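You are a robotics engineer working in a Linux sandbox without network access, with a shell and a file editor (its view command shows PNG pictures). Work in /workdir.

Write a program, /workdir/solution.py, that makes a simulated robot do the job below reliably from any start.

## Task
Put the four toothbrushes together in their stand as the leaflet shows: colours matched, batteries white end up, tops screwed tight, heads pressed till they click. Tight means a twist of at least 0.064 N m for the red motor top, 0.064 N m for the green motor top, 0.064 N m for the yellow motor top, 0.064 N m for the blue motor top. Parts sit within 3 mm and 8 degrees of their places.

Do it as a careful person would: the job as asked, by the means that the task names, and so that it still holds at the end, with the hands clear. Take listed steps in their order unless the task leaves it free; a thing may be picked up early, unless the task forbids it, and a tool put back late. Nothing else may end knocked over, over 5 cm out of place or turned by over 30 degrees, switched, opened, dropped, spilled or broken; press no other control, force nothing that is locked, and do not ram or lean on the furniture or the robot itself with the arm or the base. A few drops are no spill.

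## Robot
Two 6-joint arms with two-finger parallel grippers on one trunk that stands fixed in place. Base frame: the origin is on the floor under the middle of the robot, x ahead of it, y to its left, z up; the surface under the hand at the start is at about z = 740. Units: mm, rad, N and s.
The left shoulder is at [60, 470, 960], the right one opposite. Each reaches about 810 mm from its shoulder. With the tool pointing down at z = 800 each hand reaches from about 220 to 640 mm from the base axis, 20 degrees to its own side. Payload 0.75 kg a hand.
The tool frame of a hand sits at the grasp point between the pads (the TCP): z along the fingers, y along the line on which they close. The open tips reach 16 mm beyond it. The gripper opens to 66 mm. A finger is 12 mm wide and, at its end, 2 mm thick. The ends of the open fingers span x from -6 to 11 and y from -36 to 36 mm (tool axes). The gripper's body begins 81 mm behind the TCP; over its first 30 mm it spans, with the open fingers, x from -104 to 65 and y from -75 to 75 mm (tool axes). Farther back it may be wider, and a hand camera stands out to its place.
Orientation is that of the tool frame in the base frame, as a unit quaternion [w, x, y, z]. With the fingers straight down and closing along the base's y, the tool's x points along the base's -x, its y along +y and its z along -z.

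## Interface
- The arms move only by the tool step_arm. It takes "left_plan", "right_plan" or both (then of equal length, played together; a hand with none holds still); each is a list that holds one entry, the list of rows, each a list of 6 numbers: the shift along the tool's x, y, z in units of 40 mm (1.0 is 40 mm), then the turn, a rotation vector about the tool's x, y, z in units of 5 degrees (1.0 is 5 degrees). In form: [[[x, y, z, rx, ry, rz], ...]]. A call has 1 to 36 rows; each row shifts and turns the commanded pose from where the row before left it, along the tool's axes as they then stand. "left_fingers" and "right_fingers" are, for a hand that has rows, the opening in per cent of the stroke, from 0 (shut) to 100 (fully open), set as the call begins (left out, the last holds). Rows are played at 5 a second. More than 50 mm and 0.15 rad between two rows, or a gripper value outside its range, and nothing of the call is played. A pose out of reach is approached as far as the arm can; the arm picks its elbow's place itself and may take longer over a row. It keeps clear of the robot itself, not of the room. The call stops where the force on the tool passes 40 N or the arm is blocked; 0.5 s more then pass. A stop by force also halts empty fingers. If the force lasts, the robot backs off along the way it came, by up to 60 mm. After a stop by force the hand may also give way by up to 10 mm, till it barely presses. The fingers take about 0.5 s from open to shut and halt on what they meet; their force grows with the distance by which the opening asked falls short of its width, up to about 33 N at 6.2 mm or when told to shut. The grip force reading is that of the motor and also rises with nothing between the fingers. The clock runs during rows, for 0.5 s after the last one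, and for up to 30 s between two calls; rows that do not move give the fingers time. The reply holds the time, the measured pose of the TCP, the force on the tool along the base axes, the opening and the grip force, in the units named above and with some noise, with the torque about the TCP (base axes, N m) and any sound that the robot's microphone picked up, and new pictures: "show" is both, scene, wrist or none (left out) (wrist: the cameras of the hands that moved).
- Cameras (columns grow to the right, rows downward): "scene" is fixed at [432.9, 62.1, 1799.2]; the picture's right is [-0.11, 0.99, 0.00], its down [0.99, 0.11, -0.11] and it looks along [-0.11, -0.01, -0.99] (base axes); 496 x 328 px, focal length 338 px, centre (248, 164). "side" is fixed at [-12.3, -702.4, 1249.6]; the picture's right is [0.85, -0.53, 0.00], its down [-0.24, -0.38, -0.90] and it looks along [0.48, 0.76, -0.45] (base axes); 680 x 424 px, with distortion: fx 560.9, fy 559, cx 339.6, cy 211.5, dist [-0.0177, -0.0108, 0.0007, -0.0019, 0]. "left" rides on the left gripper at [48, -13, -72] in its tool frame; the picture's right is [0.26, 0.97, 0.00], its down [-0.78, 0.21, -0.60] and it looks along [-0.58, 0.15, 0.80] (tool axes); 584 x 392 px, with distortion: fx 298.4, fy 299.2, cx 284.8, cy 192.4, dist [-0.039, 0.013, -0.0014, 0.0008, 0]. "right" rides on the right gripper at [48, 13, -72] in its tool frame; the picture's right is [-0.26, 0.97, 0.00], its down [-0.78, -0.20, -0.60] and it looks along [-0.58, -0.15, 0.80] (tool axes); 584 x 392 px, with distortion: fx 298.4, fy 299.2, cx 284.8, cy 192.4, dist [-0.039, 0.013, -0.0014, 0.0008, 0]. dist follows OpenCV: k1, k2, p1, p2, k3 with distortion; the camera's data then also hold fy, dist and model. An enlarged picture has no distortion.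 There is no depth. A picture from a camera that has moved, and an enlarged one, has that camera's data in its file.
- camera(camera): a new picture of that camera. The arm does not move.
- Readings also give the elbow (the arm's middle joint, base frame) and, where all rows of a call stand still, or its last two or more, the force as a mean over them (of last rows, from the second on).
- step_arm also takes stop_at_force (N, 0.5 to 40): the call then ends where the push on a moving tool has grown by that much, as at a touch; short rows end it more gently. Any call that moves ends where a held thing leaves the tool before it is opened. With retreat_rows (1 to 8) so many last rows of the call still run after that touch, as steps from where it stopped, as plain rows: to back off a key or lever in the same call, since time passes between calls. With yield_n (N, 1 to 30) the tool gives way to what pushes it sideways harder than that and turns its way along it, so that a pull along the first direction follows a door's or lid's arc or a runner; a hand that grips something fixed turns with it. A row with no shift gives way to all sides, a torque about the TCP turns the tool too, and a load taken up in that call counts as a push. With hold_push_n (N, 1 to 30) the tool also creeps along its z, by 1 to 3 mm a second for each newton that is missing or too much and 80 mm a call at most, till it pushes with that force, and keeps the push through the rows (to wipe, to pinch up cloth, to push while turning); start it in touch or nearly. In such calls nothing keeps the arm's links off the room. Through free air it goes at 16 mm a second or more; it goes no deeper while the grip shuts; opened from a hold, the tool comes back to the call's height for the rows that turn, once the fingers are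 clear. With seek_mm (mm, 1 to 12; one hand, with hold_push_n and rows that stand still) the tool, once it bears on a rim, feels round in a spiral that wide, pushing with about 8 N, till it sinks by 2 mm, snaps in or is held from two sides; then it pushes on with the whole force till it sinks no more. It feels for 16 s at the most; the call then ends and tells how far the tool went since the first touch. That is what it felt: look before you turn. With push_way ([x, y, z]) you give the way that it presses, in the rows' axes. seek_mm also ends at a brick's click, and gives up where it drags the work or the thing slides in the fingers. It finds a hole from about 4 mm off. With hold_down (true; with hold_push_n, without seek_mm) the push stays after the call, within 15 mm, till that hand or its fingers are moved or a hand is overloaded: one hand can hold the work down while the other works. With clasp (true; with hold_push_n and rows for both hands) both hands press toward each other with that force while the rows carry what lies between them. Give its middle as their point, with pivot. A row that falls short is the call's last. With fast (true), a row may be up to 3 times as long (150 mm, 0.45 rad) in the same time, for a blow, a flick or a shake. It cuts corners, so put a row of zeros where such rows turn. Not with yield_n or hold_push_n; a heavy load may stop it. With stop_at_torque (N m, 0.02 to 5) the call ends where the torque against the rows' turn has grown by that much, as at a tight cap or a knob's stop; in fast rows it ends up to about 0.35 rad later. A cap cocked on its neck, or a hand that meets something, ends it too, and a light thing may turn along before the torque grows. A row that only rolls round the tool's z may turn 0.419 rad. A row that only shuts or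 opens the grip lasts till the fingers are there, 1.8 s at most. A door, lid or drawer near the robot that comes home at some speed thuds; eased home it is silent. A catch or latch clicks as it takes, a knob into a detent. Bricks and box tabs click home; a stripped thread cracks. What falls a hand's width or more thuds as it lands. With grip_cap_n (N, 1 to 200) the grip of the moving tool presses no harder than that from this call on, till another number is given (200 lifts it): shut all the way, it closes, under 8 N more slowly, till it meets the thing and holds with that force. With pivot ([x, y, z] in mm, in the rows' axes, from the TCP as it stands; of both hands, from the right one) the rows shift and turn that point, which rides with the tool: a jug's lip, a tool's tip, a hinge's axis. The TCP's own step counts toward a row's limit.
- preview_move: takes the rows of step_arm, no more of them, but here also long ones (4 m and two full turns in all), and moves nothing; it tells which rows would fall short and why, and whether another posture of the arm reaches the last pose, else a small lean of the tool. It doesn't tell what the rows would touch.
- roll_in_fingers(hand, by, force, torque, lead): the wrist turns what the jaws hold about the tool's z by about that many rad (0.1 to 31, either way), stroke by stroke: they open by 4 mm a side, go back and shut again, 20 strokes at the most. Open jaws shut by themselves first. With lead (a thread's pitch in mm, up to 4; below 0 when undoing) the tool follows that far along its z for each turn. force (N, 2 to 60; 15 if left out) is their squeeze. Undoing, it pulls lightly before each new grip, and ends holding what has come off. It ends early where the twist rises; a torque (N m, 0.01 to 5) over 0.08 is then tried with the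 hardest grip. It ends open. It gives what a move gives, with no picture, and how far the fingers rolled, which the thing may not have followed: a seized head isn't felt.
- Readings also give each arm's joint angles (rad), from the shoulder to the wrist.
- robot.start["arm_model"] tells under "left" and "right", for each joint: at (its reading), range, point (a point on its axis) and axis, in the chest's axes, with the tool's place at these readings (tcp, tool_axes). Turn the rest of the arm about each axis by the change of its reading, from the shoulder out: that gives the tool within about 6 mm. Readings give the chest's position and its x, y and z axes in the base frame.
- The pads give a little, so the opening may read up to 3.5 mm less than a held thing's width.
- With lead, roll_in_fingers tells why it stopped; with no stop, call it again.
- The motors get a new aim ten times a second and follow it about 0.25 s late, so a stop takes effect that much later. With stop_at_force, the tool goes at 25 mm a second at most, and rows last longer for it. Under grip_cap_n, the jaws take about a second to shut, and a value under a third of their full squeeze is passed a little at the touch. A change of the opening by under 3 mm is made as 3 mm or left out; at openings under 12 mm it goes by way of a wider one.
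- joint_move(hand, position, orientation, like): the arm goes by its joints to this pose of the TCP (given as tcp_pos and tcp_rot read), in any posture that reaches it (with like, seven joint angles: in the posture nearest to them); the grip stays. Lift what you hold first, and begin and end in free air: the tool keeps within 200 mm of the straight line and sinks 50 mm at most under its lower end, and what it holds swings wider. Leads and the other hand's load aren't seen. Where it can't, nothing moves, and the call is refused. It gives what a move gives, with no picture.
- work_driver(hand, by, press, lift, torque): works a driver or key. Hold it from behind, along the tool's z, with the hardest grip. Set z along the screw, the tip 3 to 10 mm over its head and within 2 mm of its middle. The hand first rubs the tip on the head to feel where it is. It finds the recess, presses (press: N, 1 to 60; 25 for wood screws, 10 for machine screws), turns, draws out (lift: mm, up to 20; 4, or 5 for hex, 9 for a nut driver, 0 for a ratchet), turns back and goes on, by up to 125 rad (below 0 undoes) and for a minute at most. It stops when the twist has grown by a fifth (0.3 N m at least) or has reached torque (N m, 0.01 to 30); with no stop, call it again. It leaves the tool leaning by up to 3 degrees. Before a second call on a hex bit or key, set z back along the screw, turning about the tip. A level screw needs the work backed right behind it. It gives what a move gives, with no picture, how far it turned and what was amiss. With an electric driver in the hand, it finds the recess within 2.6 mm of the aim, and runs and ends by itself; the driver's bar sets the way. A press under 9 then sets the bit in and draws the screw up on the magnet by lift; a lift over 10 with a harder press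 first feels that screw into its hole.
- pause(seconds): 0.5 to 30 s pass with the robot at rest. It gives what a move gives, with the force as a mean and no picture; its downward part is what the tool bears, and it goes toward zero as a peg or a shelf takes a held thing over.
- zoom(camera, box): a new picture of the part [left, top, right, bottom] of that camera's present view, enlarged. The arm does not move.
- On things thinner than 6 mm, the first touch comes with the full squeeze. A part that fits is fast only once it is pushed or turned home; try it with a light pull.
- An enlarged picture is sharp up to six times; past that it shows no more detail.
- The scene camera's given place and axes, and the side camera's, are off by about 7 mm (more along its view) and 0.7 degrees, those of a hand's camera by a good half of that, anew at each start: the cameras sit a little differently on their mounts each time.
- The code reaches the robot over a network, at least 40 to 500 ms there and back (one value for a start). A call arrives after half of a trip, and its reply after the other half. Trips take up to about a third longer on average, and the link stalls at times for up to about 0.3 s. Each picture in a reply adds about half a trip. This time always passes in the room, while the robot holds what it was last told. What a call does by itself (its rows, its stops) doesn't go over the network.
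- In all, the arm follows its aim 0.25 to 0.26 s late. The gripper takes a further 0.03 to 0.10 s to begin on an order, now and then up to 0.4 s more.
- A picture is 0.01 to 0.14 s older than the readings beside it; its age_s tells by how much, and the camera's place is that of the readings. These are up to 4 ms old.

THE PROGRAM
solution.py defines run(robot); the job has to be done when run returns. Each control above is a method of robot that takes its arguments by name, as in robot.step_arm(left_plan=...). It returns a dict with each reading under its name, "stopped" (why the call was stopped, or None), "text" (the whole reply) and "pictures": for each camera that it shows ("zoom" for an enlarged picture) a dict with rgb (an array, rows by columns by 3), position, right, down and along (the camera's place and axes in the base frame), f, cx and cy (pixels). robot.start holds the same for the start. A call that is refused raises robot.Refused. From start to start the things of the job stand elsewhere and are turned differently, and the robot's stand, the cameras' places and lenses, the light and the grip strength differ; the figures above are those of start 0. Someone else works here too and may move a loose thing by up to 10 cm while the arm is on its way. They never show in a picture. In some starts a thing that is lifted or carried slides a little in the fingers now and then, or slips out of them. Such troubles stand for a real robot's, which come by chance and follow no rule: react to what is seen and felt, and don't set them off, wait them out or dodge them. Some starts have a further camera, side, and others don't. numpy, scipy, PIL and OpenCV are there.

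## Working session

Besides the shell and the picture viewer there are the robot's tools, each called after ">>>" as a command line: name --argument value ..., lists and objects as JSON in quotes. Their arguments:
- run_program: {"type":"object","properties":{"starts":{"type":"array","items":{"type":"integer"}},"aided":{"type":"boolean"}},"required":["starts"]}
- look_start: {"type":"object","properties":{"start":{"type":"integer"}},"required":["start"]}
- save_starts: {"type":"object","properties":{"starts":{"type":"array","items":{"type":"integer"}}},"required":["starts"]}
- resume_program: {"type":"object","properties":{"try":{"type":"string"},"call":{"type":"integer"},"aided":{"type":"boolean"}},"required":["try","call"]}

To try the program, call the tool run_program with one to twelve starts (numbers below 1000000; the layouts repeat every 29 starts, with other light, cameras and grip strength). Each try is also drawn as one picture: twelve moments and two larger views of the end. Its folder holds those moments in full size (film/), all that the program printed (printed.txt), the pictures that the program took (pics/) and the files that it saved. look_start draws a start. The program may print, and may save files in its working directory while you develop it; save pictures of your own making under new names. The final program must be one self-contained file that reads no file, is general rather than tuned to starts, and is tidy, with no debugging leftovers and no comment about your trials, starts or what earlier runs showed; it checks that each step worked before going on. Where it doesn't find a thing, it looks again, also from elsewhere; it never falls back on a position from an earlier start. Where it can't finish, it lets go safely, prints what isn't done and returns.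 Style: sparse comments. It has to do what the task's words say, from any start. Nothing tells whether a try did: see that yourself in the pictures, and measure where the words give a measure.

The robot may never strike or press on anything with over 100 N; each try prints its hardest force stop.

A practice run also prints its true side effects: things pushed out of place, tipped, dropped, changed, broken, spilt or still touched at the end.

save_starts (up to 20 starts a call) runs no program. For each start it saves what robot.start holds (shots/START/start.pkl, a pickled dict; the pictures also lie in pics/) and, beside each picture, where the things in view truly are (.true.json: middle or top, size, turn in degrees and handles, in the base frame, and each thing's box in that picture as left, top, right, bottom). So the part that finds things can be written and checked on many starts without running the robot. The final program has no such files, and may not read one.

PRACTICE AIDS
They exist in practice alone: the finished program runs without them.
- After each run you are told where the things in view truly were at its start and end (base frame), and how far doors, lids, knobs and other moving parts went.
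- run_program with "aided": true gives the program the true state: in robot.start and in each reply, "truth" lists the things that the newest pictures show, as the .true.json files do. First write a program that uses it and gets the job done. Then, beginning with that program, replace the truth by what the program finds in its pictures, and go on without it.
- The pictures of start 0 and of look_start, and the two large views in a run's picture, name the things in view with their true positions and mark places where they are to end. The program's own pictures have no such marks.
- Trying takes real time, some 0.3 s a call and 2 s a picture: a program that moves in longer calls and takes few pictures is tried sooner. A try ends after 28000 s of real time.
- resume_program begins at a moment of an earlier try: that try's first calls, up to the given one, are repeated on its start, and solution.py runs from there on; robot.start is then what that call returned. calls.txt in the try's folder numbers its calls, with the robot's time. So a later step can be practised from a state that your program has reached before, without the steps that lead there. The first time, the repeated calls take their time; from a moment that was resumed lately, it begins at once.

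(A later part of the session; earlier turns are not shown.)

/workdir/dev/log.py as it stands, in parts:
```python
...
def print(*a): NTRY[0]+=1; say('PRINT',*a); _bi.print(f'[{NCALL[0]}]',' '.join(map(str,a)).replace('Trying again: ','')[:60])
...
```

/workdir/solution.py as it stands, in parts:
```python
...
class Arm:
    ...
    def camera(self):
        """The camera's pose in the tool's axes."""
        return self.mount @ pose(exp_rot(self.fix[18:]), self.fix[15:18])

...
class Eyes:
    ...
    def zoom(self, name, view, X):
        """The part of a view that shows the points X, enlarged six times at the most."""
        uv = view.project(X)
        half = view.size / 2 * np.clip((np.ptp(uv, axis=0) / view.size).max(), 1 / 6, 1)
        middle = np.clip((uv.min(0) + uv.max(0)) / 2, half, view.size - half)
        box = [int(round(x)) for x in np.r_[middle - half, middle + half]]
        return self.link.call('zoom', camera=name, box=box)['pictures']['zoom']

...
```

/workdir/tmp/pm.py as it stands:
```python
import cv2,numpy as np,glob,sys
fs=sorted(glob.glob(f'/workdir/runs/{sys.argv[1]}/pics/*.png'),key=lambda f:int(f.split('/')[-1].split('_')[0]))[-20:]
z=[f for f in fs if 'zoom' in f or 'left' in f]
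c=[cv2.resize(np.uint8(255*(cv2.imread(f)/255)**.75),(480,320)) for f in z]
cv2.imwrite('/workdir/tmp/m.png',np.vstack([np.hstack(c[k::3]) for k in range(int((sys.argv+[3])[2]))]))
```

```bash
cd /workdir && cat src/70_job.py
```

```text
# ---------------------------------------------------------------- the job

class Job(Hands):
    """The steps of the leaflet."""

    def on(self, brush, height):
        return pose(self.world.stand.T[:3, :3], brush.point(height))

    def align(self, arm, view, brush, height):
        """Shift a view, and its hand, so that a brush is seen in its place near a height."""
        trial, ray = copy(brush), unit(brush.point(height) - view.eye)
        trial.covered = max(brush.covered, FLOOR + min(height, SEAT['ring']) - 45)
        prior = block_diag(np.linalg.inv(arm.doubt + 0.3 * np.eye(3)), 1e8 * np.eye(3))
        others = self.world.things(brush) + [brush.newcomer] * ('top' in brush.kinds and bool(brush.newcomer))
        share = brush.solids and fit_part(trial, [view], prior, (6, 4, 2.5, 1.5, 0.8, 0.5), others, height, blind=30)
        shift = brush.point(height) - trial.point(height)
        if not share or share < (0.56 if arm.held else 0.45) or norm(shift) > 3 + np.sqrt(3 * np.trace(arm.doubt)):
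            arm.doubt = arm.doubt + 0.3 * np.eye(3)
            return False
        view.T = shifted(view.T, shift)
        arm.correct(shift)
        arm.doubt = 0.04 * np.eye(3) + ray @ arm.doubt @ ray * np.outer(ray, ray)
        return True

    def sight(self, arm, brush, views=None, touched=False):
        """Measure where the held part is over a brush, in a view of each hand. False if it is not seen.
        A brush that is touched may lean, and is no landmark then."""
        part = arm.held
        X = np.vstack([swollen(part.hull(), 5), circle(brush.point(ENTRY[part.kind] - 25), 17)[0]])
        views = views or {hand: self.eyes.close_up(hand, X) for hand in self.arms}
        arm.doubt = arm.doubt + touched * np.eye(3)
        for hand, view in () if touched else views.items():
            self.align(hand, view, brush, ENTRY[part.kind])
        return self.see_held(arm, views[arm], views[self.other(arm)], [brush] if brush.solids else [])

    def over(self, arm, brush, gap, aside=0 * EX, lean=0 * EX):
        """The tool's pose with which the held part is some way over its entry."""
        T = self.on(brush, ENTRY[arm.held.kind] + gap)
        return twisted(T, np.r_[aside, lean], T[:3, 3]) @ inv(arm.hold)

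    def askew(self, arm, brush):
        T = self.over(arm, brush, 0)
        return self.world.cost(arm, T, arm.reading('gripper_width'), PLACING[:2], [arm.held]) == np.inf

    def entered(self, part, brush):
        """Whether the held part has found its way in. A head that misses the shaft goes too far."""
        if part.kind == 'head':
            return self.link.clicked or -10.7 < gap_of(part) < -2.5
        depth = {'top': 2, 'handle': 24}.get(part.kind, 12)
        return gap_of(part) < -depth and brush.under(part.point(0)) and (part.kind != 'top' or part.axis[2] > 0.988)

    def offer(self, arm, brush, tried):
        """Set the held part on its entry, twice at the most, while the other hand watches from a new side."""
        part, spy, over = arm.held, self.other(arm), partial(self.over, arm, brush)
        kind, entry, clear = part.kind, ENTRY[part.kind], brush.proud(part.kind)
        fall = 4 + int(entry - min(RELEASE[kind], entry - 3)) // 3
        lean = plan_draw(self.world, arm, self.on(brush, entry), failed=brush.draws)[1]
        poses = [arm.T, over(clear + 10, lean=lean), over(RELEASE[kind] - entry)]
        view = self.watch(spy, brush.point(entry + 5), [brush, part], poses, tried)
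        tried.append(view.eye)
        seen = self.sight(arm, brush, {spy: view, arm: self.view(arm)})
        for again in (len(tried) > 1, True):
            if self.askew(arm, brush):
                raise Trouble(f'the {part} has slid too far in the fingers')
            way, lean = plan_draw(self.world, arm, self.on(brush, entry), spy.bulk(), brush.draws)
            before, beyond = np.outer(DRAW[kind], way) - 0.7 * arm.outward(brush.foot)
            brush.draws.append(way)
            if lean.any() or abs(gap_of(part) - clear - 22) > 8 or not brush.under(part.point(0), 6):
                arm.line(over(clear + 16, lean=lean), 6)
            arm.line(over(clear + 7, lean=lean), 4, rest=2)
            if not self.sight(arm, brush) and not seen:
                raise Trouble(f'the {part} is not seen in the fingers')
            arm.settle(over(clear + 3.5, before * (not clear), lean), 2.5, 1 if lean.any() else 0.7, 2)
            if clear:
                # the top first passes over the battery, which then keeps it from straying
                arm.line(over(3.5, lean=lean), 2, rest=1, free=False)
                arm.line(over(3, before, lean), 2, free=False)
            if not clear or gap_of(part) < 5.3:
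                arm.line(over(-1.5, before, lean), 2, free=False)
                if lean.any():
                    arm.draw([over(-1, beyond, lean), over(-1, beyond * 0.7), over(-1)], fall)
                else:
                    arm.bear_down(2.5, rest=fall)
                if not self.entered(part, brush) and kind != 'head' and (again or not clear):
                    arm.bear_down(4, rest=3, seek_mm=3)
                if clear:
                    self.sight(arm, brush, touched=True)
                if self.entered(part, brush):
                    return
            arm.line(shifted(arm.T, (clear + 16 - gap_of(part)) * UP), 6)
        raise Trouble(f'the {part} does not go in')

    def insert(self, arm, brush):
        """Bring the held part over its brush and down into it, or onto it."""
        part, clear, tried = arm.held, brush.proud(arm.held.kind), []
        self.link.clicked = False
        for left in (2, 1, 0):
            self.travel(arm, self.over(arm, brush, clear + 26))
            try:
                return self.offer(arm, brush, tried)
            except Trouble:
                held = arm.reading('gripper_width') > 2
                if held and self.entered(part, brush):
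                    return
                if not (held and left) or self.askew(arm, brush):
                    raise
            arm.line(shifted(arm.T, max(clear + 26 - gap_of(part), 0) * UP), 8)

    def glimpse(self, spy, brush):
        """Seek the part that was let go on a brush in a close view. Gives how far it is off its seat, or None."""
        seat = self.on(brush, SEAT[brush.newcomer.kind])
        part, others = brush.newcomer.at(seat), self.world.things(brush)
        part.covered = FLOOR + {'handle': 29, 'battery': 81, 'ring': SEAT['ring'] + 2}.get(part.kind, 0)
        close = self.eyes.close_up(spy, swollen(np.vstack([part.hull(), part.point(-20)]), 12))
        self.align(spy, close, brush, SEAT[part.kind])
        upright, entry = shifted(seat, np.outer([0, 5, 10, 16], UP)), self.on(brush, ENTRY[part.kind])
        leaning = [twisted(upright[1], np.r_[0 * way, way], brush.foot) for way in circle(0, 5 * DEG, count=8)[0]]
        cocked = [entry @ pose(exp_rot(way)) for tilt in (18, 36) for way in circle(0, tilt * DEG, count=tilt // 3)[0]]
        stages = (upright, 0.8, 0.5, 4), (leaning, 3, 2, 4), (cocked, 3, 8, 12)
        for poses, shift, lean, reach in stages[:{'handle': 3, 'top': 3, 'head': 2}.get(part.kind, 1)]:
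            prior, reaches = certainty([shift, shift, 3, lean, lean, 15]), np.geomspace(reach, 0.5, 4 + reach // 3)
            share, best = best_fit(lambda trial: (fit_part(trial, [close], prior, reaches, others), trial),
                                   map(part.at, poses), 0.03)
            if share > 0.48:
                brush.newcomer.T = best.T
                return np.abs(twist(seat, best.T, seat[:3, 3]))

    def sits(self, kind, offsets):
        if not offsets:
            return kind == 'head' and self.link.clicked
        off = np.median(offsets, 0)
        high = {'top': 8.5, 'head': 3 if self.link.clicked else 1.6}.get(kind, 3)
        upright = norm(off[:2]) < 4 and norm(off[3:5]) < 8 * DEG
        return upright and off[2] < high and (kind != 'head' or off[5] < 5.5 * DEG)

    def inspect(self, spy, brush):
        """Look at the part that was let go on a brush, if need be from more sides. True if it sits right."""
        part, world, seen = brush.newcomer, self.world, False
        world.parts = [other for other in world.parts if not brush.bears(other)]
        for _ in range(4):
            if brush.eyes or np.abs(spy.q - PARK).max() < 0.3:
                spy = self.other(spy) if len(brush.eyes) % 2 else spy
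                self.park(self.other(spy))
                self.watch(spy, brush.point(max(SEAT[part.kind] + 15, ENTRY[part.kind] + 5)), [brush], tried=brush.eyes)
            brush.eyes.append(apply(spy.T, spy.camera[:3, 3]))
            off = self.glimpse(spy, brush)
            if off is not None:
                seen, brush.offsets = True, brush.offsets + [off]
                if len(brush.offsets) > 1 or self.sits(part.kind, brush.offsets):
                    break
        if self.sits(part.kind, brush.offsets):
            self.loose.remove((part.kind, part.colour))
            brush.add(part.kind)
            return True
        world.parts += [part] * seen
        self.stale = self.stale or not seen
        return False

    def turn_top(self, brush, stroke, alone):
        """Take the top of a brush and turn it clockwise, one stroke each time that this is resumed."""
        arm, opening = stroke.arm, WIDTH['top'] + 10
        poses = pose(p=brush.foot - 1.2 * alone * arm.outward(brush.foot)) @ stroke.poses
        view = self.view(arm, self.travel(arm, backed(poses[0], 60), alone, opening=opening, rest=2, show='wrist'))
        self.align(arm, view, brush, SEAT['top'] + 20)
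        arm.settle(backed(poses[0], 38), 10, 2.5, 9, poses[0][:3, 2])
        path = list(arm.solve_all(poses)[0])
        while True:
            arm.settle(poses[0], 10, 1.5 if alone else 3, 4)
            arm.close(WIDTH['top'], 200 if alone else 15)
            if alone:
                arm.bear_down(3, thinned(path, arm.q - path[0]))
            else:
                arm.follow(thinned(path, arm.q - path[0]), rest=1, free=False)
            arm.open(opening)
            yield stroke.sweep
            arm.follow(thinned(path[::-1]))

    def run_down(self, brush):
        """Screw a top down with one hand; at the end the handle turns along."""
        stroke = min((plan_stroke(self.world, arm, brush) for arm in self.arms), key=by_cost)
        if stroke.poses is not None:
            turned = 0
            for sweep in self.turn_top(brush, stroke, True):
                turned += sweep
                if turned > 6.3 * np.pi:
                    break
            self.withdraw(stroke.arm, distance=55, prefer=-stroke.arm.T[:3, 2])
        brush.slack = 1

    def tighten(self, brush):
        """Hold the handle and turn the top till the seam is shut and the fingers only slip on it."""
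        holder, hold, stroke = plan_hold(self.world, self.arms, brush)
        T = pose(p=brush.foot) @ hold
        view = self.view(holder, self.travel(holder, backed(T, 55), opening=WIDTH['handle'] + 8, rest=2, show='wrist'))
        self.align(holder, view, brush, SEAT['top'])
        holder.settle(backed(T, 22), 10, 1.5, 3, T[:3, 2])
        holder.settle(T, 8, 1.2, 2.5, T[:3, 2])
        holder.close(WIDTH['handle'])
        top = Part('top', brush.colour, self.on(brush, SEAT['top']))
        gaps, turned = [self.seam(holder, top)], 0
        for sweep in self.turn_top(brush, stroke, False):
            turned += sweep
            if turned > 110 * DEG:
                gaps, turned = gaps + [self.seam(holder, top)], 0
                if gaps[-2] - gaps[-1] < 0.1:
                    break
        tight = gaps[-1] < 0.5 and holder.grips(WIDTH['handle'])
        self.withdraw(stroke.arm, distance=55, prefer=-stroke.arm.T[:3, 2])
        self.park(stroke.arm)
        holder.open(WIDTH['handle'] + 8)
        self.withdraw(holder, distance=55, prefer=-holder.T[:3, 2])
        if not tight:
            self.run_down(brush)
            raise Trouble(f'the {top} is not tight')
        brush.slack = 0

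    def seam(self, holder, top):
        """The gap between a top and its handle, as the hand that holds the handle sees it."""
        close = self.eyes.close_up(holder, swollen(top.hull()[:64], 10))
        prior, poses = certainty([1, 1, 4, 0.5, 0.5, 1]), shifted(top.T, np.outer([0, -2, 2, 4, 6], UP))
        share, best = best_fit(lambda trial: (fit_part(trial, [close], prior, (1.5, 1.5, 1, 0.7, 0.5)), trial),
                               map(top.at, poses), 0.02)
        widths = seam_widths(close, best)
        if share < 0.25 or len(widths) < 3:
            raise Trouble(f'the foot of the {top} is not seen')
        return np.median(widths)

    def choose(self, kind, brush):
        """The loose part that goes on a brush next."""
        for _ in range(3):
            while self.stale:
                self.survey()
            parts = [p for p in self.world.parts if p.kind == kind and p.colour not in set(COLOURS) - {brush.colour}]
            if parts:
                side = np.sign(brush.foot[1] - self.world.stand.T[1, 3])
                return max(parts, key=lambda part: (self.world.perched(part), side * part.middle[1]))
            self.stale = True
        raise Trouble(f'no {kind} for the {brush} is to be found')

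    def straighten(self, arm, goal):
        """Bring a held part that is on its brush, and the brush with it, upright over the hole."""
        part = arm.held
        axes = goal[:3, :3] if part.kind == 'head' else turn_onto(part.axis, UP) @ part.T[:3, :3]
        arm.line(pose(axes, np.r_[goal[:2, 3], part.point(0)[2]]) @ inv(arm.hold), 3, rest=1, free=False)

    def place(self, part, brush, avoid):
        """Take a part and let it go on a brush. Gives the hand that is free to watch."""
        goal = self.on(brush, RELEASE[part.kind])
        for _ in range(4):
            move = self.grip(part, goal, avoid)
            arm, brush.newcomer = move.arm, None
            # a top or a head that is on already would lift the brush, so it is put right where it is
            stuck = (part.kind in ('top', 'head') and gap_of(part) < -2 and brush.under(part.middle, 20)
                     and part.axis[2] > 0.98)
            if stuck:
                self.link.clicked = self.link.clicked and part.point(0)[2] < goal[2, 3] + 2.5
                break
            self.withdraw(arm, prefer=UP * (20 if abs(part.axis[2]) > 0.95 or brush.bears(part) else 1))
            if move.final:
                self.insert(arm, brush)
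                break
            self.set_down(arm, move.goal, move.opening)
        else:
            raise Trouble(f'no grip on the {part} suits its place')
        if stuck or part.kind != 'handle' and not brush.under(part.point(0), 3):
            self.straighten(arm, goal)
        self.world.parts.remove(part)
        brush.receive(part)
        arm.held = None
        if part.kind == 'head':
            arm.press(range(8, 37, 4), part.point(0)[2] - goal[2, 3] + 5)
        arm.open(move.opening)
        self.withdraw(arm, distance=55, prefer=20 * UP)
        return self.other(arm)

    def mount(self, kind, brush, avoid):
        """Put the next part on a brush, and see that it sits right."""
        if any(arm.held for arm in self.arms):
            raise Trouble('a hand is not free')
        if brush.newcomer and self.inspect(self.arms[0], brush):
            return
        if not self.inspect(self.place(self.choose(kind, brush), brush, avoid), brush):
            raise Trouble(f'the {brush.newcomer} is not in its place')

    def attempt(self, step, *arguments, tries=6):
        for count in range(tries):
            try:
                return step(*arguments)
            except FAILURES as trouble:
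                print(f'Trying again: {trouble}.' if count + 1 < tries else f'Giving up: {trouble}.')
                self.let_go()
        raise Trouble('a step failed every time')

    def hardship(self, kind, brush):
        try:
            return Planner(self.world, self.arms, self.choose(kind, brush)).plan(self.on(brush, RELEASE[kind])).cost
        except FAILURES:
            return np.inf

    def assemble(self):
        brushes = [self.world.brushes[self.world.stand.colours[k]] for k in (0, 3, 2, 1)]
        for kind in SEAT:
            while waiting := [brush for brush in brushes if kind not in brush.kinds or brush.slack]:
                brush = max(waiting, key=lambda brush: brush.slack)
                if brush.slack:
                    self.attempt(self.run_down if brush.slack > 1 else self.tighten, brush)
                    continue
                if self.hardship(kind, brush) > 14:
                    brush = min(waiting, key=lambda brush: self.hardship(kind, brush))
                self.attempt(self.mount, kind, brush, [])

    def report(self):
        if self.world is None:
            return print('Not done: all four toothbrushes.')
        for brush in self.world.brushes.values():
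            missing = [kind for kind in SEAT if kind not in brush.kinds] + ['tightening'] * bool(brush.slack)
            if missing:
                print(f'Not done on the {brush}: {", ".join(missing)}.')


def gap_of(part):
    """How far the foot of a part is over its entry."""
    return part.point(0)[2] - FLOOR - ENTRY[part.kind]


def thinned(path, offset=0):
    """A path with as few rows as its turns allow."""
    step = 4 if np.abs(np.diff(path, axis=0))[:, :5].max() < 0.01 else 1
    return [q + offset for q in path[step:-1:step] + path[-1:]]


def run(robot):
    job = Job(robot)
    try:
        job.calibrate()
        job.assemble()
        print('All four toothbrushes are put together.')
    except FAILURES as trouble:
        print(f'Stopped: {trouble}.')
        job.report()
    for arm in job.arms if job.world else ():
        try:
            job.park(arm)
        except FAILURES as trouble:
            print(f'The {arm.side} arm stays where it is: {trouble}.')
```

```bash
cd /workdir && cat src/60_handling.py
```

```text
# ---------------------------------------------------------------- moving about and handling parts

PARK = np.array([0, -0.8, 2, 0, 1.5, 0])
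# changes of shoulder and elbow that take the hand up and in
RAISES = [np.array([0, -a, b, 0, 0, 0]) for a, b in
          ((0.04, 0), (0.12, 0), (0.2, 0), (0.3, 0.15), (0.42, 0.15), (0.6, 0.4))]
# views in the stand's axes for the left arm: x, y, distance, heading, tilt, roll
CALIBRATION = [(0, 60, 330, 40, 20, -40), (0, 90, 260, 45, 15, -95), (0, 60, 260, 45, 10, 15),
               (0, 60, 260, -20, 45, 20), (0, 30, 260, 70, 35, -40), (0, -30, 280, 30, 50, -30),
               (0, 30, 220, 0, 25, -80), (0, -40, 240, 40, 15, 30)]
SURVEY = [(-140, -20, 310, 80, 15, 0), (-80, 60, 320, 45, 0, 0), (-150, 250, 300, -50, 5, 0),
          (-60, 270, 320, 0, -5, 0), (110, 280, 320, 35, 15, 0), (110, 280, 340, -20, 20, 0)]
LOOSE = ([(kind, colour) for kind in ('top', 'handle') for colour in COLOURS] + [('battery', 'purple')] * 4
         + [('head', 'cyan')] * 4 + [('ring', colour) for colour in COLOURS])


class Hands:
    """Both arms, their eyes and what they know of the table."""

    def __init__(self, robot):
        self.link = Link(robot)
        self.arms = [Arm(self.link, side) for side in ('left', 'right')]
        self.eyes = Eyes(self.link, self.arms)
        self.world, self.loose, self.gone, self.stale, self.surveys = None, list(LOOSE), [], True, 0

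    def other(self, arm):
        return self.arms[arm is self.arms[0]]

    def room(self, arm, poses, opening=0):
        """The room that a hand has at some poses, also from parts that were just let go."""
        newcomers = [brush.newcomer for brush in self.world.brushes.values() if brush.newcomer not in (None, arm.held)]
        balls = np.vstack([self.other(arm).bulk(), *(part.balls(part.T) - [0, 0, 0, 3] for part in newcomers)])
        return self.world.room(np.array(poses), arm.balls(opening), [arm.held], balls)

    def swing(self, arm, q, **options):
        """Go to a posture over everything that is in the way."""
        arm.correct(-arm.nudge)
        best = (np.inf,)
        for i, j in sorted(np.ndindex(len(RAISES), len(RAISES)), key=sum):
            stops = [arm.q, arm.q + RAISES[i], q + RAISES[j], q][i == 0:]
            stops[0] = arm.q
            path = [p for a, b in zip(stops, stops[1:]) for p in arm.swing(b, a)]
            fine = np.linspace([arm.q] + path[:-1], path, 3)[1:].swapaxes(0, 1).reshape(-1, 6)
            poses = np.array([arm.T] + [arm.tool(p) for p in fine])
            room = self.room(arm, poses, options.get('opening', 0))
            gone = np.r_[0, np.cumsum(norm(np.diff(poses[:, :3, 3], axis=0)))]
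            lack = (np.min([room[0] + 0.2 * gone, room[-1] + 0.2 * (gone[-1] - gone)], 0).clip(None, 22) - room).max()
            if lack < best[0] - 1 and ((arm.low < fine) & (fine < arm.high + 0.05))[:, 1:3].all():
                best = (lack, path, room.min() - min(room[0], room[-1], 2))
            if lack < 2:
                break
        if len(best) == 1 or best[2] < 0:
            raise Trouble('no free way was found')
        return arm.follow(best[1], **options)

    def travel(self, arm, T, alone=True, **options):
        q = arm.solve(T, 0.01)
        if q is None:
            raise Trouble('a pose is out of reach')
        if alone:
            self.park(self.other(arm))
        return self.swing(arm, q, **options)

    def park(self, arm):
        if np.abs(arm.q - PARK).max() > 0.15:
            self.swing(arm, PARK)

    def back_out(self, arm, distance, prefer, spreads, ample):
        """Go along the straight way that leaves the most room."""
        cones = [unit(UP + circle(0, spread, count=8)[0]) for spread in spreads]
        ways = np.vstack([unit(prefer), UP, -arm.T[:3, 2], *cones])
        rooms = [self.room(arm, shifted(arm.T, np.outer([0.15, 0.3, 0.5, 0.75, 1], way) * distance))
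                 .clip(None, ample).mean() + 1.5 * way @ prefer for way in ways]
        for k in np.argsort(rooms)[::-1]:
            path = arm.straight(shifted(arm.T, distance * ways[k]), 12)
            if path:
                return arm.follow(path)

    def withdraw(self, arm, distance=45, prefer=UP):
        """Back out till the hand is clear enough to swing."""
        self.back_out(arm, distance, prefer, (0.4, 1), 6)
        if self.room(arm, [arm.T])[0] < 9:
            self.back_out(arm, 25, UP / 3, (0.4, 1, 3), 15)

    def view(self, arm, reply=None):
        reply = reply or self.link.call('camera', camera=arm.side)
        return self.eyes.hand_view(arm, reply['pictures'][arm.side], self.world.things())

    def watch(self, spy, target, skip, poses=(), tried=()):
        """Post a hand where it sees a point from aside while the other goes through some poses."""
        world, other = self.world, self.other(spy)
        R = tool_axes(np.arange(-100, 101, 10) * DEG, np.arange(25, 66, 10)[:, None] * DEG).reshape(-1, 3, 3)
        T = np.array([spy.aim(target, distance, axes) for axes in R for distance in (190, 225, 260)])
        sights = apply(T, spy.camera[:3, 3]) - target
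        rays = pose(np.array([turn_onto(UP, way) for way in unit(sights)]), target)
        beam = np.c_[np.outer(np.arange(8, 170, 7), UP), np.full(24, 4)]
        hand = placed((*poses, other.T)[0], other.balls())
        free = np.min([world.room(shifted(rays, -lower * UP), beam, skip, hand, False) for lower in (0, 28)], 0)
        behind = world.leaflet.distance(apply(rays, np.outer(np.arange(40, 400, 20), -UP))).min(1)
        cost = (world.cost(spy, T, STROKE, [(0, 0), (30, 0)], other=other.bulk(*poses), margin=6)
                + 3 * ramp(free, 8, -8) + ramp(behind, 30, 10) + 12 * (rays[:, 2, 2] - 0.36) ** 2 + norm(sights) / 150)
        for eye in tried:
            cost += 3 * ramp(unit(sights) @ unit(eye - target), 0.85, 0.97)
        for _ in range(4):
            k = cost.argmin()
            try:
                return self.view(spy, self.travel(spy, T[k], alone=False, opening=STROKE, rest=2, show='wrist'))
            except Trouble:
                cost[norm(T[:, :3, 3] - T[k, :3, 3]) < 50] = np.inf
        raise Trouble(f'the {spy.side} hand finds no place to watch from')

    def tour(self, arm, stations, turn=0):
        views = []
        for x, y, distance, heading, tilt, roll in stations:
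            R = tool_axes(arm.sign * (heading + turn) * DEG, tilt * DEG) @ rot_z(-arm.sign * roll * DEG)
            T = arm.aim(apply(self.world.stand.T, [x, -arm.sign * y, DECK - 8]), distance, R)
            if arm.solve(T) is not None and T[2, 3] > FLOOR + 120:
                try:
                    views.append(self.view(arm, self.travel(arm, T, opening=STROKE, rest=2, show='wrist')))
                except Trouble:
                    continue
        return views

    def calibrate(self):
        for arm in self.arms:
            arm.follow(arm.swing(PARK))
        self.scene_views()
        self.world = World(self.eyes.stand)
        for arm in self.arms:
            for turn in (0, 15, -15):
                if len(arm.sightings) < 6:
                    self.tour(arm, CALIBRATION, turn)
            if len(arm.sightings) < 6:
                raise Trouble(f'the {arm.side} hand does not see the stand')

    def scene_views(self):
        for name in ['scene', 'scene'] + ['side'] * ('side' in self.eyes.gains):
            try:
                return self.eyes.fixed_views(name)
            except Trouble:
                continue
        if self.world is None:
            raise Trouble('the stand is not to be seen')
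        return []

    def survey(self):
        """Find all loose parts afresh, each time from somewhat other places."""
        turn = (0, 18, -18)[self.surveys % 3]
        views = [view for arm in self.arms[::-1] for view in self.tour(arm, SURVEY, turn)]
        for arm in self.arms:
            self.park(arm)
        self.identify(views + self.scene_views())

    def identify(self, views):
        world = self.world
        world.leaflet = world.leaflet or Leaflet(views, world.stand)
        outlines = [cloth_outline(view) for view in views]
        for view, outline in zip(views, outlines):
            view.hidden |= outline
        world.cloths = Cloths(views, outlines)
        spots = world.bare(grid((200, 780), (-520, 620), 4))
        former, world.parts, self.surveys = world.parts, [], self.surveys + 1
        for kind, colour in self.loose:
            former = [old for old in former if all(norm(old.middle - part.middle) > 15 for part in world.parts)]
            part = next((old for old in former if (old.kind, old.colour) == (kind, colour)), None)
            for skip in (self.gone, [])[not self.gone:]:
                found = search(kind, colour, views, spots, world, world.things(), [world.leaflet, *skip],
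                               0.2 if part else 0.1)
                if found:
                    part = found.at(shifted(found.T, -world.stand.distance(found.hull()).min() * UP))
                    break
            world.parts += [part] if part else []
        world.cloths = Cloths(views, outlines, world.parts)
        self.stale = len(world.parts) < len(self.loose) and self.surveys < 3

    def forget(self, part):
        """A part is not where it was thought to be, so the next survey looks elsewhere first."""
        self.world.parts = [other for other in self.world.parts if other is not part]
        self.gone, self.stale = self.gone[-3:] + [part], True

    def refind(self, part, view, radius):
        """Seek a part near its last place in one view."""
        world, others = self.world, self.world.things(part)
        starts = [shifted(part.T, min(radius / 3, 7) * way) for way in (0 * UP, EX, -EX, EY, -EY)]
        perched, spots = world.perched(part), around(part.middle, radius, 1.5 + radius / 50)
        spots = world.bare(spots) if radius > 50 else spots
        found = not perched and search(part.kind, part.colour, [view], spots, world, others)

        def fit(trial):
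            share = fit_part(trial, [view], resting(trial, 5, 2), (6, 3.5, 2, 1.2, 0.8), others)
            return share - 0.02 * abs(world.stand.distance(trial.hull()).min()) * (not perched), trial

        share, best = best_fit(fit, [part.at(T) for T in starts] + [found] * bool(found), 0.02, loose=True)
        part.T = best.T if share > 0.47 else part.T
        return share > 0.47

    def audit(self, view, but):
        """Make sure that the loose parts in a view are still where they were."""
        for part in self.world.parts:
            X, normals, names = part.surface()
            own = (names == part.colour) & (apply(part.T, X)[:, 2] > part.middle[2] - 6)
            uv = view.project(apply(part.T, X[own]))
            in_sight = view.shows(uv, 15).all() and norm(view.eye - part.middle) < 400
            if in_sight and part is not but and not self.world.perched(part):
                evidence = Evidence([view], self.world.things(part))
                spots = around(part.T[:3, 3], 6, 3) + part.T[2, 3] * UP
                shown = evidence.share(part.colour, spots, X[own] @ part.T[:3, :3].T).max()
                seen = view.at(evidence.free[0], uv).mean()
                hides_itself = part.kind == 'battery' and abs(unit(view.eye - part.middle) @ part.axis) > 0.9
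                if seen > 0.8 and shown < 0.05 and not hides_itself and not self.refind(part, view, 120):
                    self.forget(part)
                    raise Trouble(f'the {part} has been moved')

    def measure(self, arm, part, view):
        """Measure a loose part and its neighbours in a hand's view. False if it lies elsewhere."""
        world, before, axis = self.world, part.middle, part.axis
        if not self.refind(part, view, 20) and not self.refind(part, view, 130):
            self.forget(part)
            raise Trouble(f'the {part} is not where it was')
        if norm(part.middle - before) > 30:
            return False
        close = self.eyes.close_up(arm, swollen(part.hull(), 10))
        self.refind(part, close, 6)
        if part.kind == 'ring':
            part.T = right_way_up(part, close, axis)
        if not world.perched(part):
            sunk = np.clip(-world.stand.distance(part.hull()).min(), -5, 5) * UP
            part.T, view.T = shifted(part.T, sunk), shifted(view.T, sunk)
            arm.correct(sunk)
        self.audit(view, part)
        for other in world.parts:
            if other is not part and norm(other.middle - part.middle) < 100:
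                trial = copy(other)
                if fit_part(trial, [view], resting(trial, 3, 0.3), (5, 3, 1.5, 1), world.things(other)) > 0.55:
                    other.T = trial.T
        return True

    def plan(self, arms, part, goal, avoid):
        """The best move for a part. A ring that cannot be turned over also fits the other way up."""
        move = Planner(self.world, arms, part, avoid).plan(goal)
        if part.kind == 'ring' and part.axis[2] < -0.5 and (move.cost > 30 or len(avoid) > 3):
            part.T = part.T @ RING_OVER
            move = Planner(self.world, arms, part, avoid).plan(goal)
        if move.cost == np.inf:
            if not self.world.perched(part):
                self.forget(part)
            raise Trouble(f'there is no way to take the {part}')
        return move

    def grip(self, part, goal, avoid):
        """Close a hand on a part with a grasp that suits the goal, or a place where the grip can be changed."""
        move = self.plan(self.arms, part, goal, avoid)
        for attempt in range(5):
            arm = move.arm
            view = self.view(arm, self.travel(arm, self.standoff(part, move), opening=move.opening,
                                              rest=2, show='wrist'))
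            measured = self.measure(arm, part, view)
            move = self.plan([arm] if attempt > 1 and measured else self.arms, part, goal, avoid)
            way = twist(arm.T, self.standoff(part, move), arm.T[:3, 3])
            if measured and move.arm is arm and norm(way[:3]) < 35 and norm(way[3:]) < 25 * DEG:
                break
        else:
            raise Trouble(f'no grasp of the {part} was settled on')
        T = part.T @ move.take
        avoid.append(move.take)
        if norm(way[:3]) > 4 or norm(way[3:]) > 3 * DEG:
            arm.settle(backed(self.standoff(part, move), -10), 10, 3.5, 9, T[:3, 2], opening=move.opening)
        arm.settle(backed(T, 8), 10, 1.2, 3, T[:3, 2], opening=move.opening)
        arm.settle(T, 4, 1.5, 1.5)
        arm.close(WIDTH[part.kind])
        arm.held, arm.hold = part, shifted(inv(move.give), apply(inv(arm.T), T[:3, 3]) * [1, 0, 1])
        arm.refresh()
        return move

    def standoff(self, part, move):
        T = part.T @ move.take
        proud = 16 - apply(inv(T), part.hull())[:, 2].min()
        for back in np.arange(proud + 26, 0, -8):
            if move.arm.solve(backed(T, back), 0.03) is not None:
                break
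        return backed(T, back)

    def see_held(self, arm, own, second=None, others=()):
        """Measure how a part sits in the fingers, even if it has slid or swung in them. False if it is not seen.
        A second view, of the other hand, also tells where the fingers are."""
        part, views = arm.held, [own, second] if second else [own]
        if arm.reading('gripper_width') < 2:
            raise Trouble(f'the {part} has slipped out')
        if second:
            arm.doubt = arm.doubt + 0.4 * np.eye(3)
            own.doubt, second.doubt = 0 * arm.doubt, arm.doubt + self.other(arm).doubt

        def fit(trial, play=(1.5, 0.8, 1.5, 1.5, 4, 1.5)):
            share = fit_part(trial, views, certainty(play, arm.T[:3, :3]), others=others, focus=0)
            return share * (trial.distance(apply(arm.T, 10 * UP)) < 8), trial, views[-1].slip

        best = best_fit(fit, [copy(part)])
        if best[0] < 0.6:
            other = best_fit(partial(fit, play=(3, 0.8, 3, 1.5, 8, 1.5)), map(part.at, slides(arm, views, others)))
            best = other if other[0] > best[0] + 0.08 else best
        share, found, slip = best
        if share > 0.36:
            arm.hold = inv(arm.T) @ found.T
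            arm.correct(arm.doubt @ np.linalg.solve(second.doubt, slip) if second else 0)
        return share > 0.36

    def set_down(self, arm, goal, opening):
        part = arm.held
        reply = self.travel(arm, shifted(goal @ inv(arm.hold), 40 * UP), rest=2, show='wrist')
        view = self.view(arm, reply)
        self.audit(view, part)
        self.see_held(arm, view)
        self.see_held(arm, self.eyes.close_up(arm, swollen(part.hull(), 10)))
        T = goal @ inv(arm.hold)
        if self.world.cost(arm, shifted(T, 3 * UP), opening, PLACING[:1], [part]) == np.inf:
            T = shifted(arm.T, (part.at(goal).hull()[:, 2].min() - part.hull()[:, 2].min()) * UP)
        arm.line(shifted(T, 25 * UP), 8)
        arm.line(shifted(T, 6 * UP), 6)
        arm.bear_down(1.5, rest=7)
        arm.open(opening)
        part.T = shifted(goal, (part.middle - apply(goal, part.length / 2 * UP)) * [1, 1, 0])
        self.withdraw(arm, prefer=-arm.T[:3, 2])

    def put_away(self, arm):
        """Set down whatever a hand holds on the handiest free spot, at need just as it sits in the fingers."""
        part, opening = arm.held, WIDTH[arm.held.kind] + 10
        for as_held, drop in product((False, True), (0, 4, 10, 20)):
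            goals = [T @ pose(rot_z(SPINS)) for T in Planner(self.world, [arm], part).rest_poses(as_held)]
            goals = shifted(np.concatenate(goals), drop * UP)
            cost = self.world.cost(arm, goals @ inv(arm.hold), opening, PLACING, [part])
            cost += 30 * bool(drop) * goals[:, 2, 2]
            if cost.min() < np.inf:
                self.stale = self.stale or as_held or drop > 0
                return self.set_down(arm, goals[cost.argmin()], opening)
        raise Trouble(f'there is no place for the {part}')

    def let_go(self):
        """Bring both hands to a safe, empty state, whatever has happened."""
        for arm in sorted(self.arms, key=lambda arm: -arm.T[2, 3]):
            for _ in range(3):
                try:
                    if arm.held and arm.reading('gripper_width') < 2:
                        self.forget(arm.held)
                        arm.held = None
                    if not arm.held and arm.opening == 0:
                        arm.open(arm.reading('gripper_width') + 9)
                    if self.room(arm, [arm.T])[0] < 12:
                        self.withdraw(arm, prefer=UP if arm.held else -arm.T[:3, 2])
                    if arm.held:
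                        self.put_away(arm)
                    break
                except FAILURES:
                    self.stale = True


def swollen(X, margin):
    return X + margin * unit(X - X.mean(0))
```

```bash
cd /workdir && python3 build.py >/dev/null; diff <(cat src/[0-9]*.py) tmp/final_045.py | head -120; cat build.py; cat dev/short.py
```

```text
1021c1021
<         return -max(3.5, width / 5.3) < self.reading('gripper_width') - width < 1.5
---
>         return -3.5 < self.reading('gripper_width') - width < 1.5
1420c1420
<          'top': [(30, 10, 10, 0), (30, 6, 10, 0.5), (37, 7, 8, 1), (30, 3, 6, 2), (11, 4, 6, 2.5), (47, 6, 8, 4)],
---
>          'top': [(30, 10, 10, 0), (30, 6, 10, 0.5), (37, 7, 8, 1), (30, 3, 6, 2), (11, 4, 6, 2.5)],
1541,1549d1540
<     def pinching(self):
<         """How likely the grasps are to catch a cloth: one by the finger tips, or one at the foot of a top."""
<         part, cloths, side = self.part, self.world.cloths, WIDTH[self.part.kind] / 2 + 3
<         tips = apply(part.T @ self.G, [(x, y, 16) for x in (-6, 6) for y in (-side, side)])
<         risk = ramp(cloths.distance(tips), 28, 0) * (1 + ramp(tips[..., 2], TABLE + 14, TABLE + 3))
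<         if part.kind == 'top' and part.axis[2] < 0.5:
<             risk += 4 * ramp(cloths.distance(part.point(-10)), 16, 10) * ramp(norm(tips - part.point(0)), 52, 32)
<         return risk.sum(-1)
< 
1552,1553c1543,1547
<         way = np.abs(arm.solve_all(self.part.T @ self.G)[0] - arm.q).max(-1)
<         return self.costs(arm, self.part.T, PICKING) + 1.5 * self.pinching() + np.minimum(way, 0.6)
---
>         T, side = self.part.T @ self.G, WIDTH[self.part.kind] / 2 + 3
>         tips = apply(T, [(x, y, 16) for x in (-6, 6) for y in (-side, side)])
>         pinch = ramp(self.world.cloths.distance(tips), 28, 0) * (1 + ramp(tips[..., 2], TABLE + 14, TABLE + 3))
>         way = np.abs(arm.solve_all(T)[0] - arm.q).max(-1)
>         return self.costs(arm, self.part.T, PICKING) + 1.5 * pinch.sum(-1) + np.minimum(way, 0.6)
import glob,sys
src=''.join(open(f).read() for f in sorted(glob.glob('/workdir/src/*.py')))
open('/workdir/dev/sol.py','w').write(src)
if len(sys.argv)>1:
    extra=''.join('\n'+open('/workdir/dev/'+a).read() for a in sys.argv[1:] if a!='final')
    open('/workdir/solution.py','w').write(src+extra)
def _short(self):
    B=self.world.brushes
    for k,c in (('handle','red'),('handle','green'),('battery','red'),('top','red')): self.attempt(self.mount,k,B[c],[])
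    raise Trouble('short test')
Job.assemble=_short; Job.report=lambda s:None
```

```bash
cd /workdir && cat > tmp/probe2.py <<'E'
import numpy as np
from scipy.spatial.transform import Rotation
def run(robot):
    s=robot.start
    def shots(s):
        for cam,size in (('side',110),('side',50)):
            p=robot.camera(camera=cam)['pictures'][cam]
            d=np.array(s['left_tcp_pos'])+[8,10,-25]-p['position']; z=d@p['along']
            u,v,h=p['cx']+p['f']*(d@p['right'])/z,p['cy']+p['f']*(d@p['down'])/z,p['f']*size/z
            robot.zoom(camera=cam,box=[int(u-h),int(v-h),int(u+h),int(v+h)])
        robot.camera(camera='left')
    r=s
    for d,a in (([4,5,45],0),([0,0,0],-25),([0,0,0],-25),([0,0,10],-15),([0,0,40],0)):
        R=Rotation.from_quat(np.roll(r['left_tcp_rot'],-1)).as_matrix(); rows=[]
        for k in range(5):
            rows.append([*(R.T@d/40/5),0,-a/25,0]); R=R@Rotation.from_rotvec([0,-np.radians(a/5),0]).as_matrix()
        r=robot.step_arm(left_plan=[rows+[[0]*6]*2],pivot=[32,0,27])
        print(r['left_tcp_pos'],r['left_gripper_width'],r['stopped'],Rotation.from_quat(np.roll(r['left_tcp_rot'],-1)).as_matrix()[:,2].round(2))
        shots(r)
E
cp tmp/probe2.py solution.py; cat runs/053_start190/printed.txt
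```

```text
[554.5, 358.1, 810.1] 24.2 None [-0.01  0.36 -0.93]
[562.6, 340.0, 848.2] 24.2 None [-0.    0.71 -0.71]
[563.8, 327.9, 853.3] 24.2 None [-0.01  0.88 -0.48]
[562.3, 327.4, 857.5] 24.2 None [-0.01  0.89 -0.46]
```

>>> resume_program --try "047_start190" --call 71

```text
start 190: the program ran to its end; ended at 225 s after 30 calls; force stops 0; side effects: tb top red is still touched; picture: runs/054_start190/film.png
truly, at the start (base frame, mm): red brush handle middle [638.0, 249.0, 780.0], turned -129.0 degrees; purple battery middle [382.0, 266.0, 775.0], turned 53.0 degrees; red name ring middle [375.0, 323.0, 754.0], turned -60.0 degrees; green brush handle middle [509.0, 388.0, 753.0], turned -177.0 degrees; purple battery middle [378.0, 54.0, 775.0], turned -103.0 degrees; green name ring middle [417.0, 244.0, 754.0], turned 0.0 degrees; yellow brush handle middle [513.0, -306.0, 790.0], turned 3.0 degrees; purple battery middle [469.0, -260.0, 775.0], turned 128.0 degrees; yellow name ring middle [399.0, -183.0, 754.0], turned 8.0 degrees; blue brush handle middle [572.0, -297.0, 790.0], turned -115.0 degrees; purple battery middle [343.0, -230.0, 765.0], turned -147.0 degrees; blue name ring middle [342.0, 70.0, 744.0], turned 26.0 degrees; red motor top middle [558.0, 347.0, 759.0], turned 159.0 degrees; white brush head middle [563.0, 183.0, 784.0], turned -90.0 degrees; green motor top middle [662.0, 332.0, 753.0], turned 58.0 degrees; white brush head middle [563.0, 243.0, 784.0], turned -90.0 degrees
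truly, at the end (base frame, mm): red brush handle middle [638.0, 249.0, 780.0], turned -129.0 degrees; purple battery middle [382.0, 266.0, 775.0], turned 53.0 degrees; red name ring middle [375.0, 323.0, 754.0], turned -60.0 degrees; green brush handle middle [483.0, 39.0, 798.0], turned 84.0 degrees; purple battery middle [378.0, 54.0, 775.0], turned -103.0 degrees; green name ring middle [417.0, 244.0, 754.0], turned 0.0 degrees; yellow brush handle middle [513.0, -306.0, 790.0], turned 3.0 degrees; purple battery middle [469.0, -260.0, 775.0], turned 128.0 degrees; yellow name ring middle [399.0, -183.0, 754.0], turned 8.0 degrees; blue brush handle middle [572.0, -297.0, 790.0], turned -115.0 degrees; purple battery middle [343.0, -230.0, 765.0], turned -147.0 degrees; blue name ring middle [342.0, 70.0, 744.0], turned 26.0 degrees; red motor top middle [556.0, 363.0, 795.0], turned 108.0 degrees; white brush head middle [563.0, 183.0, 784.0], turned -90.0 degrees; green motor top middle [662.0, 332.0, 753.0], turned 58.0 degrees; white brush head middle [563.0, 243.0, 784.0], turned -90.0 degrees
[550.5, 353.9, 785.9] 24.2 None [-0.01  0.36 -0.93]
[554.8, 364.5, 780.6] 24.2 None [ 0.01 -0.07 -1.  ]
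[565.0, 371.2, 786.7] 24.4 None [ 0.07 -0.5  -0.87]
[562.9, 374.0, 786.8] 24.4 None [ 0.07 -0.7  -0.71]
[556.3, 372.1, 799.5] 24.4 None [ 0.03 -0.71 -0.71]
```

```bash
cd /workdir && cp tmp/final_045.py solution.py; sed -i 's/\[-20:\]/[-25:]/' tmp/pm.py; python3 tmp/pm.py 054_start190 2; python3 -c "
import cv2; a=cv2.imread('tmp/m.png'); print(a.shape)"
```

```text
(640, 2400, 3)
```

View /workdir/tmp/m.png

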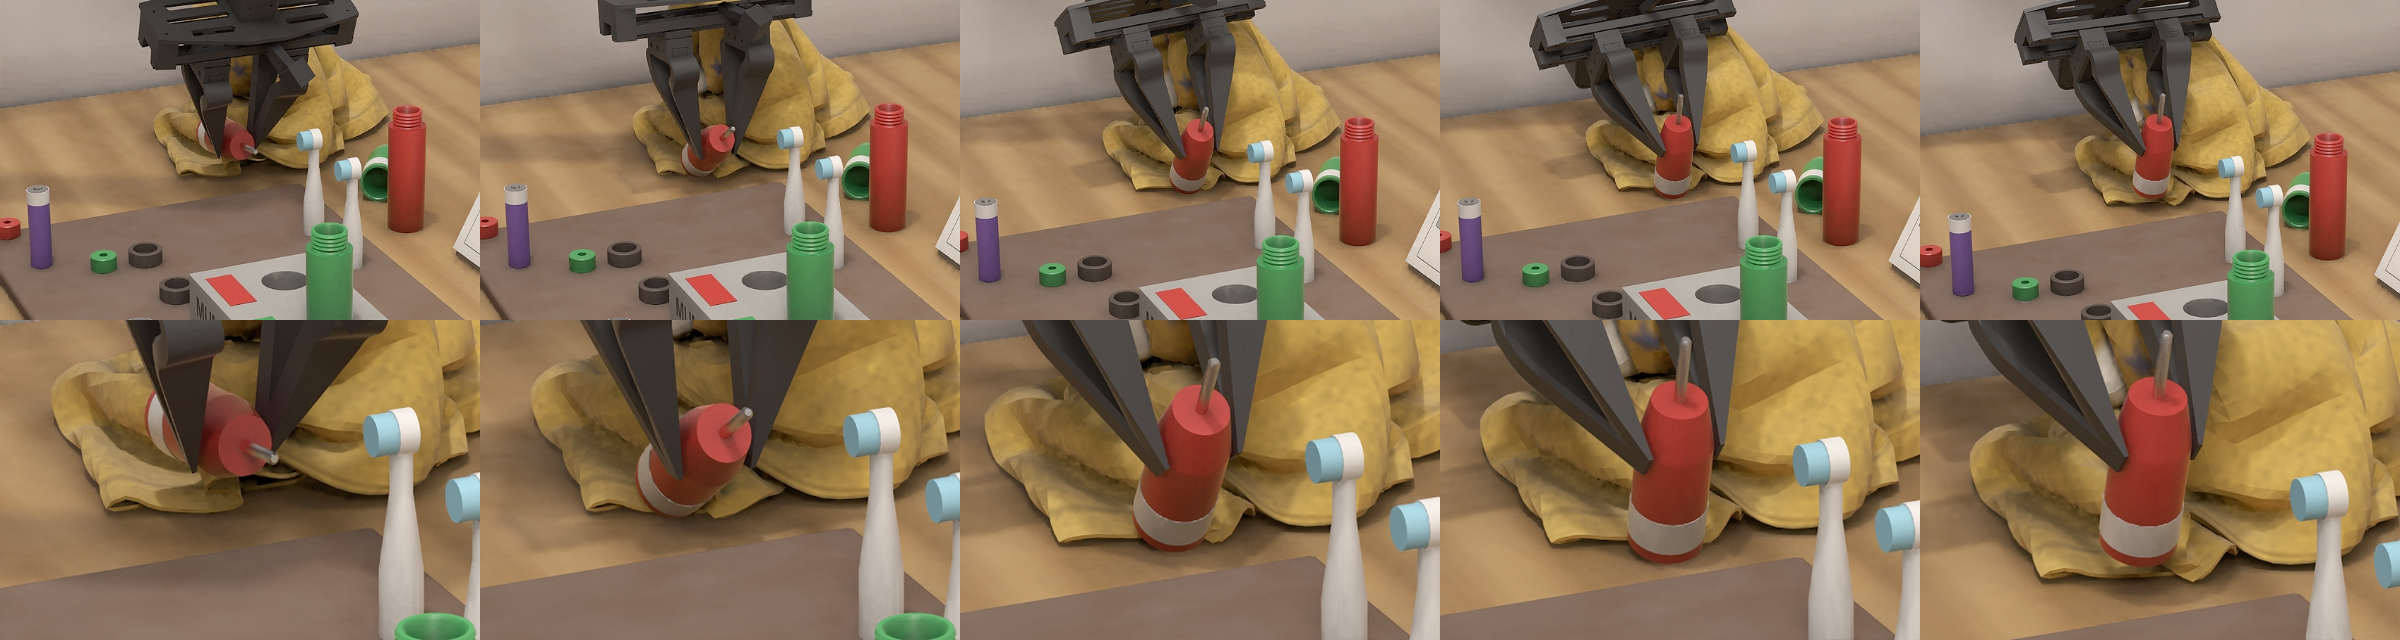

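```bash
cd /workdir && sed -i 's/for d,a in .*/for d,a in (([4,5,45],0),([0,0,0],-25),([0,0,0],-25),([0,0,50],10),([0,0,40],10),([0,0,40],10)):/' tmp/probe2.py && cp tmp/probe2.py solution.py
```

```text
(no output)
```

>>> resume_program --try "047_start190" --call 71

```text
start 190: the program ran to its end; ended at 227 s after 36 calls; force stops 0; side effects: tb top red is still touched; picture: runs/055_start190/film.png
truly, at the start (base frame, mm): red brush handle middle [638.0, 249.0, 780.0], turned -129.0 degrees; purple battery middle [382.0, 266.0, 775.0], turned 53.0 degrees; red name ring middle [375.0, 323.0, 754.0], turned -60.0 degrees; green brush handle middle [509.0, 388.0, 753.0], turned -177.0 degrees; purple battery middle [378.0, 54.0, 775.0], turned -103.0 degrees; green name ring middle [417.0, 244.0, 754.0], turned 0.0 degrees; yellow brush handle middle [513.0, -306.0, 790.0], turned 3.0 degrees; purple battery middle [469.0, -260.0, 775.0], turned 128.0 degrees; yellow name ring middle [399.0, -183.0, 754.0], turned 8.0 degrees; blue brush handle middle [572.0, -297.0, 790.0], turned -115.0 degrees; purple battery middle [343.0, -230.0, 765.0], turned -147.0 degrees; blue name ring middle [342.0, 70.0, 744.0], turned 26.0 degrees; red motor top middle [558.0, 347.0, 759.0], turned 159.0 degrees; white brush head middle [563.0, 183.0, 784.0], turned -90.0 degrees; green motor top middle [662.0, 332.0, 753.0], turned 58.0 degrees; white brush head middle [563.0, 243.0, 784.0], turned -90.0 degrees
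truly, at the end (base frame, mm): red brush handle middle [638.0, 249.0, 780.0], turned -129.0 degrees; purple battery middle [382.0, 266.0, 775.0], turned 53.0 degrees; red name ring middle [375.0, 323.0, 754.0], turned -60.0 degrees; green brush handle middle [483.0, 39.0, 798.0], turned 84.0 degrees; purple battery middle [378.0, 54.0, 775.0], turned -103.0 degrees; green name ring middle [417.0, 244.0, 754.0], turned 0.0 degrees; yellow brush handle middle [513.0, -306.0, 790.0], turned 3.0 degrees; purple battery middle [469.0, -260.0, 775.0], turned 128.0 degrees; yellow name ring middle [399.0, -183.0, 754.0], turned 8.0 degrees; blue brush handle middle [572.0, -297.0, 790.0], turned -115.0 degrees; purple battery middle [343.0, -230.0, 765.0], turned -147.0 degrees; blue name ring middle [342.0, 70.0, 744.0], turned 26.0 degrees; red motor top middle [554.0, 363.0, 899.0], turned 130.0 degrees; white brush head middle [563.0, 183.0, 784.0], turned -90.0 degrees; green motor top middle [662.0, 332.0, 753.0], turned 58.0 degrees; white brush head middle [563.0, 243.0, 784.0], turned -90.0 degrees
[550.7, 353.9, 785.7] 24.2 None [-0.01  0.36 -0.93]
[554.4, 364.2, 780.7] 24.2 None [ 0.01 -0.08 -1.  ]
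[563.1, 371.3, 785.9] 24.4 None [ 0.06 -0.5  -0.87]
[552.9, 371.5, 816.1] 24.4 None [ 0.01 -0.34 -0.94]
[553.0, 368.1, 861.6] 24.4 None [ 0.01 -0.17 -0.99]
[553.4, 364.9, 907.7] 24.4 None [-0.    0.01 -1.  ]
```

```bash
cd /workdir && cp tmp/final_045.py solution.py; sed -i 's/\[-25:\]/[-20:]/' tmp/pm.py; python3 tmp/pm.py 055_start190 2
```

```text
(no output)
```

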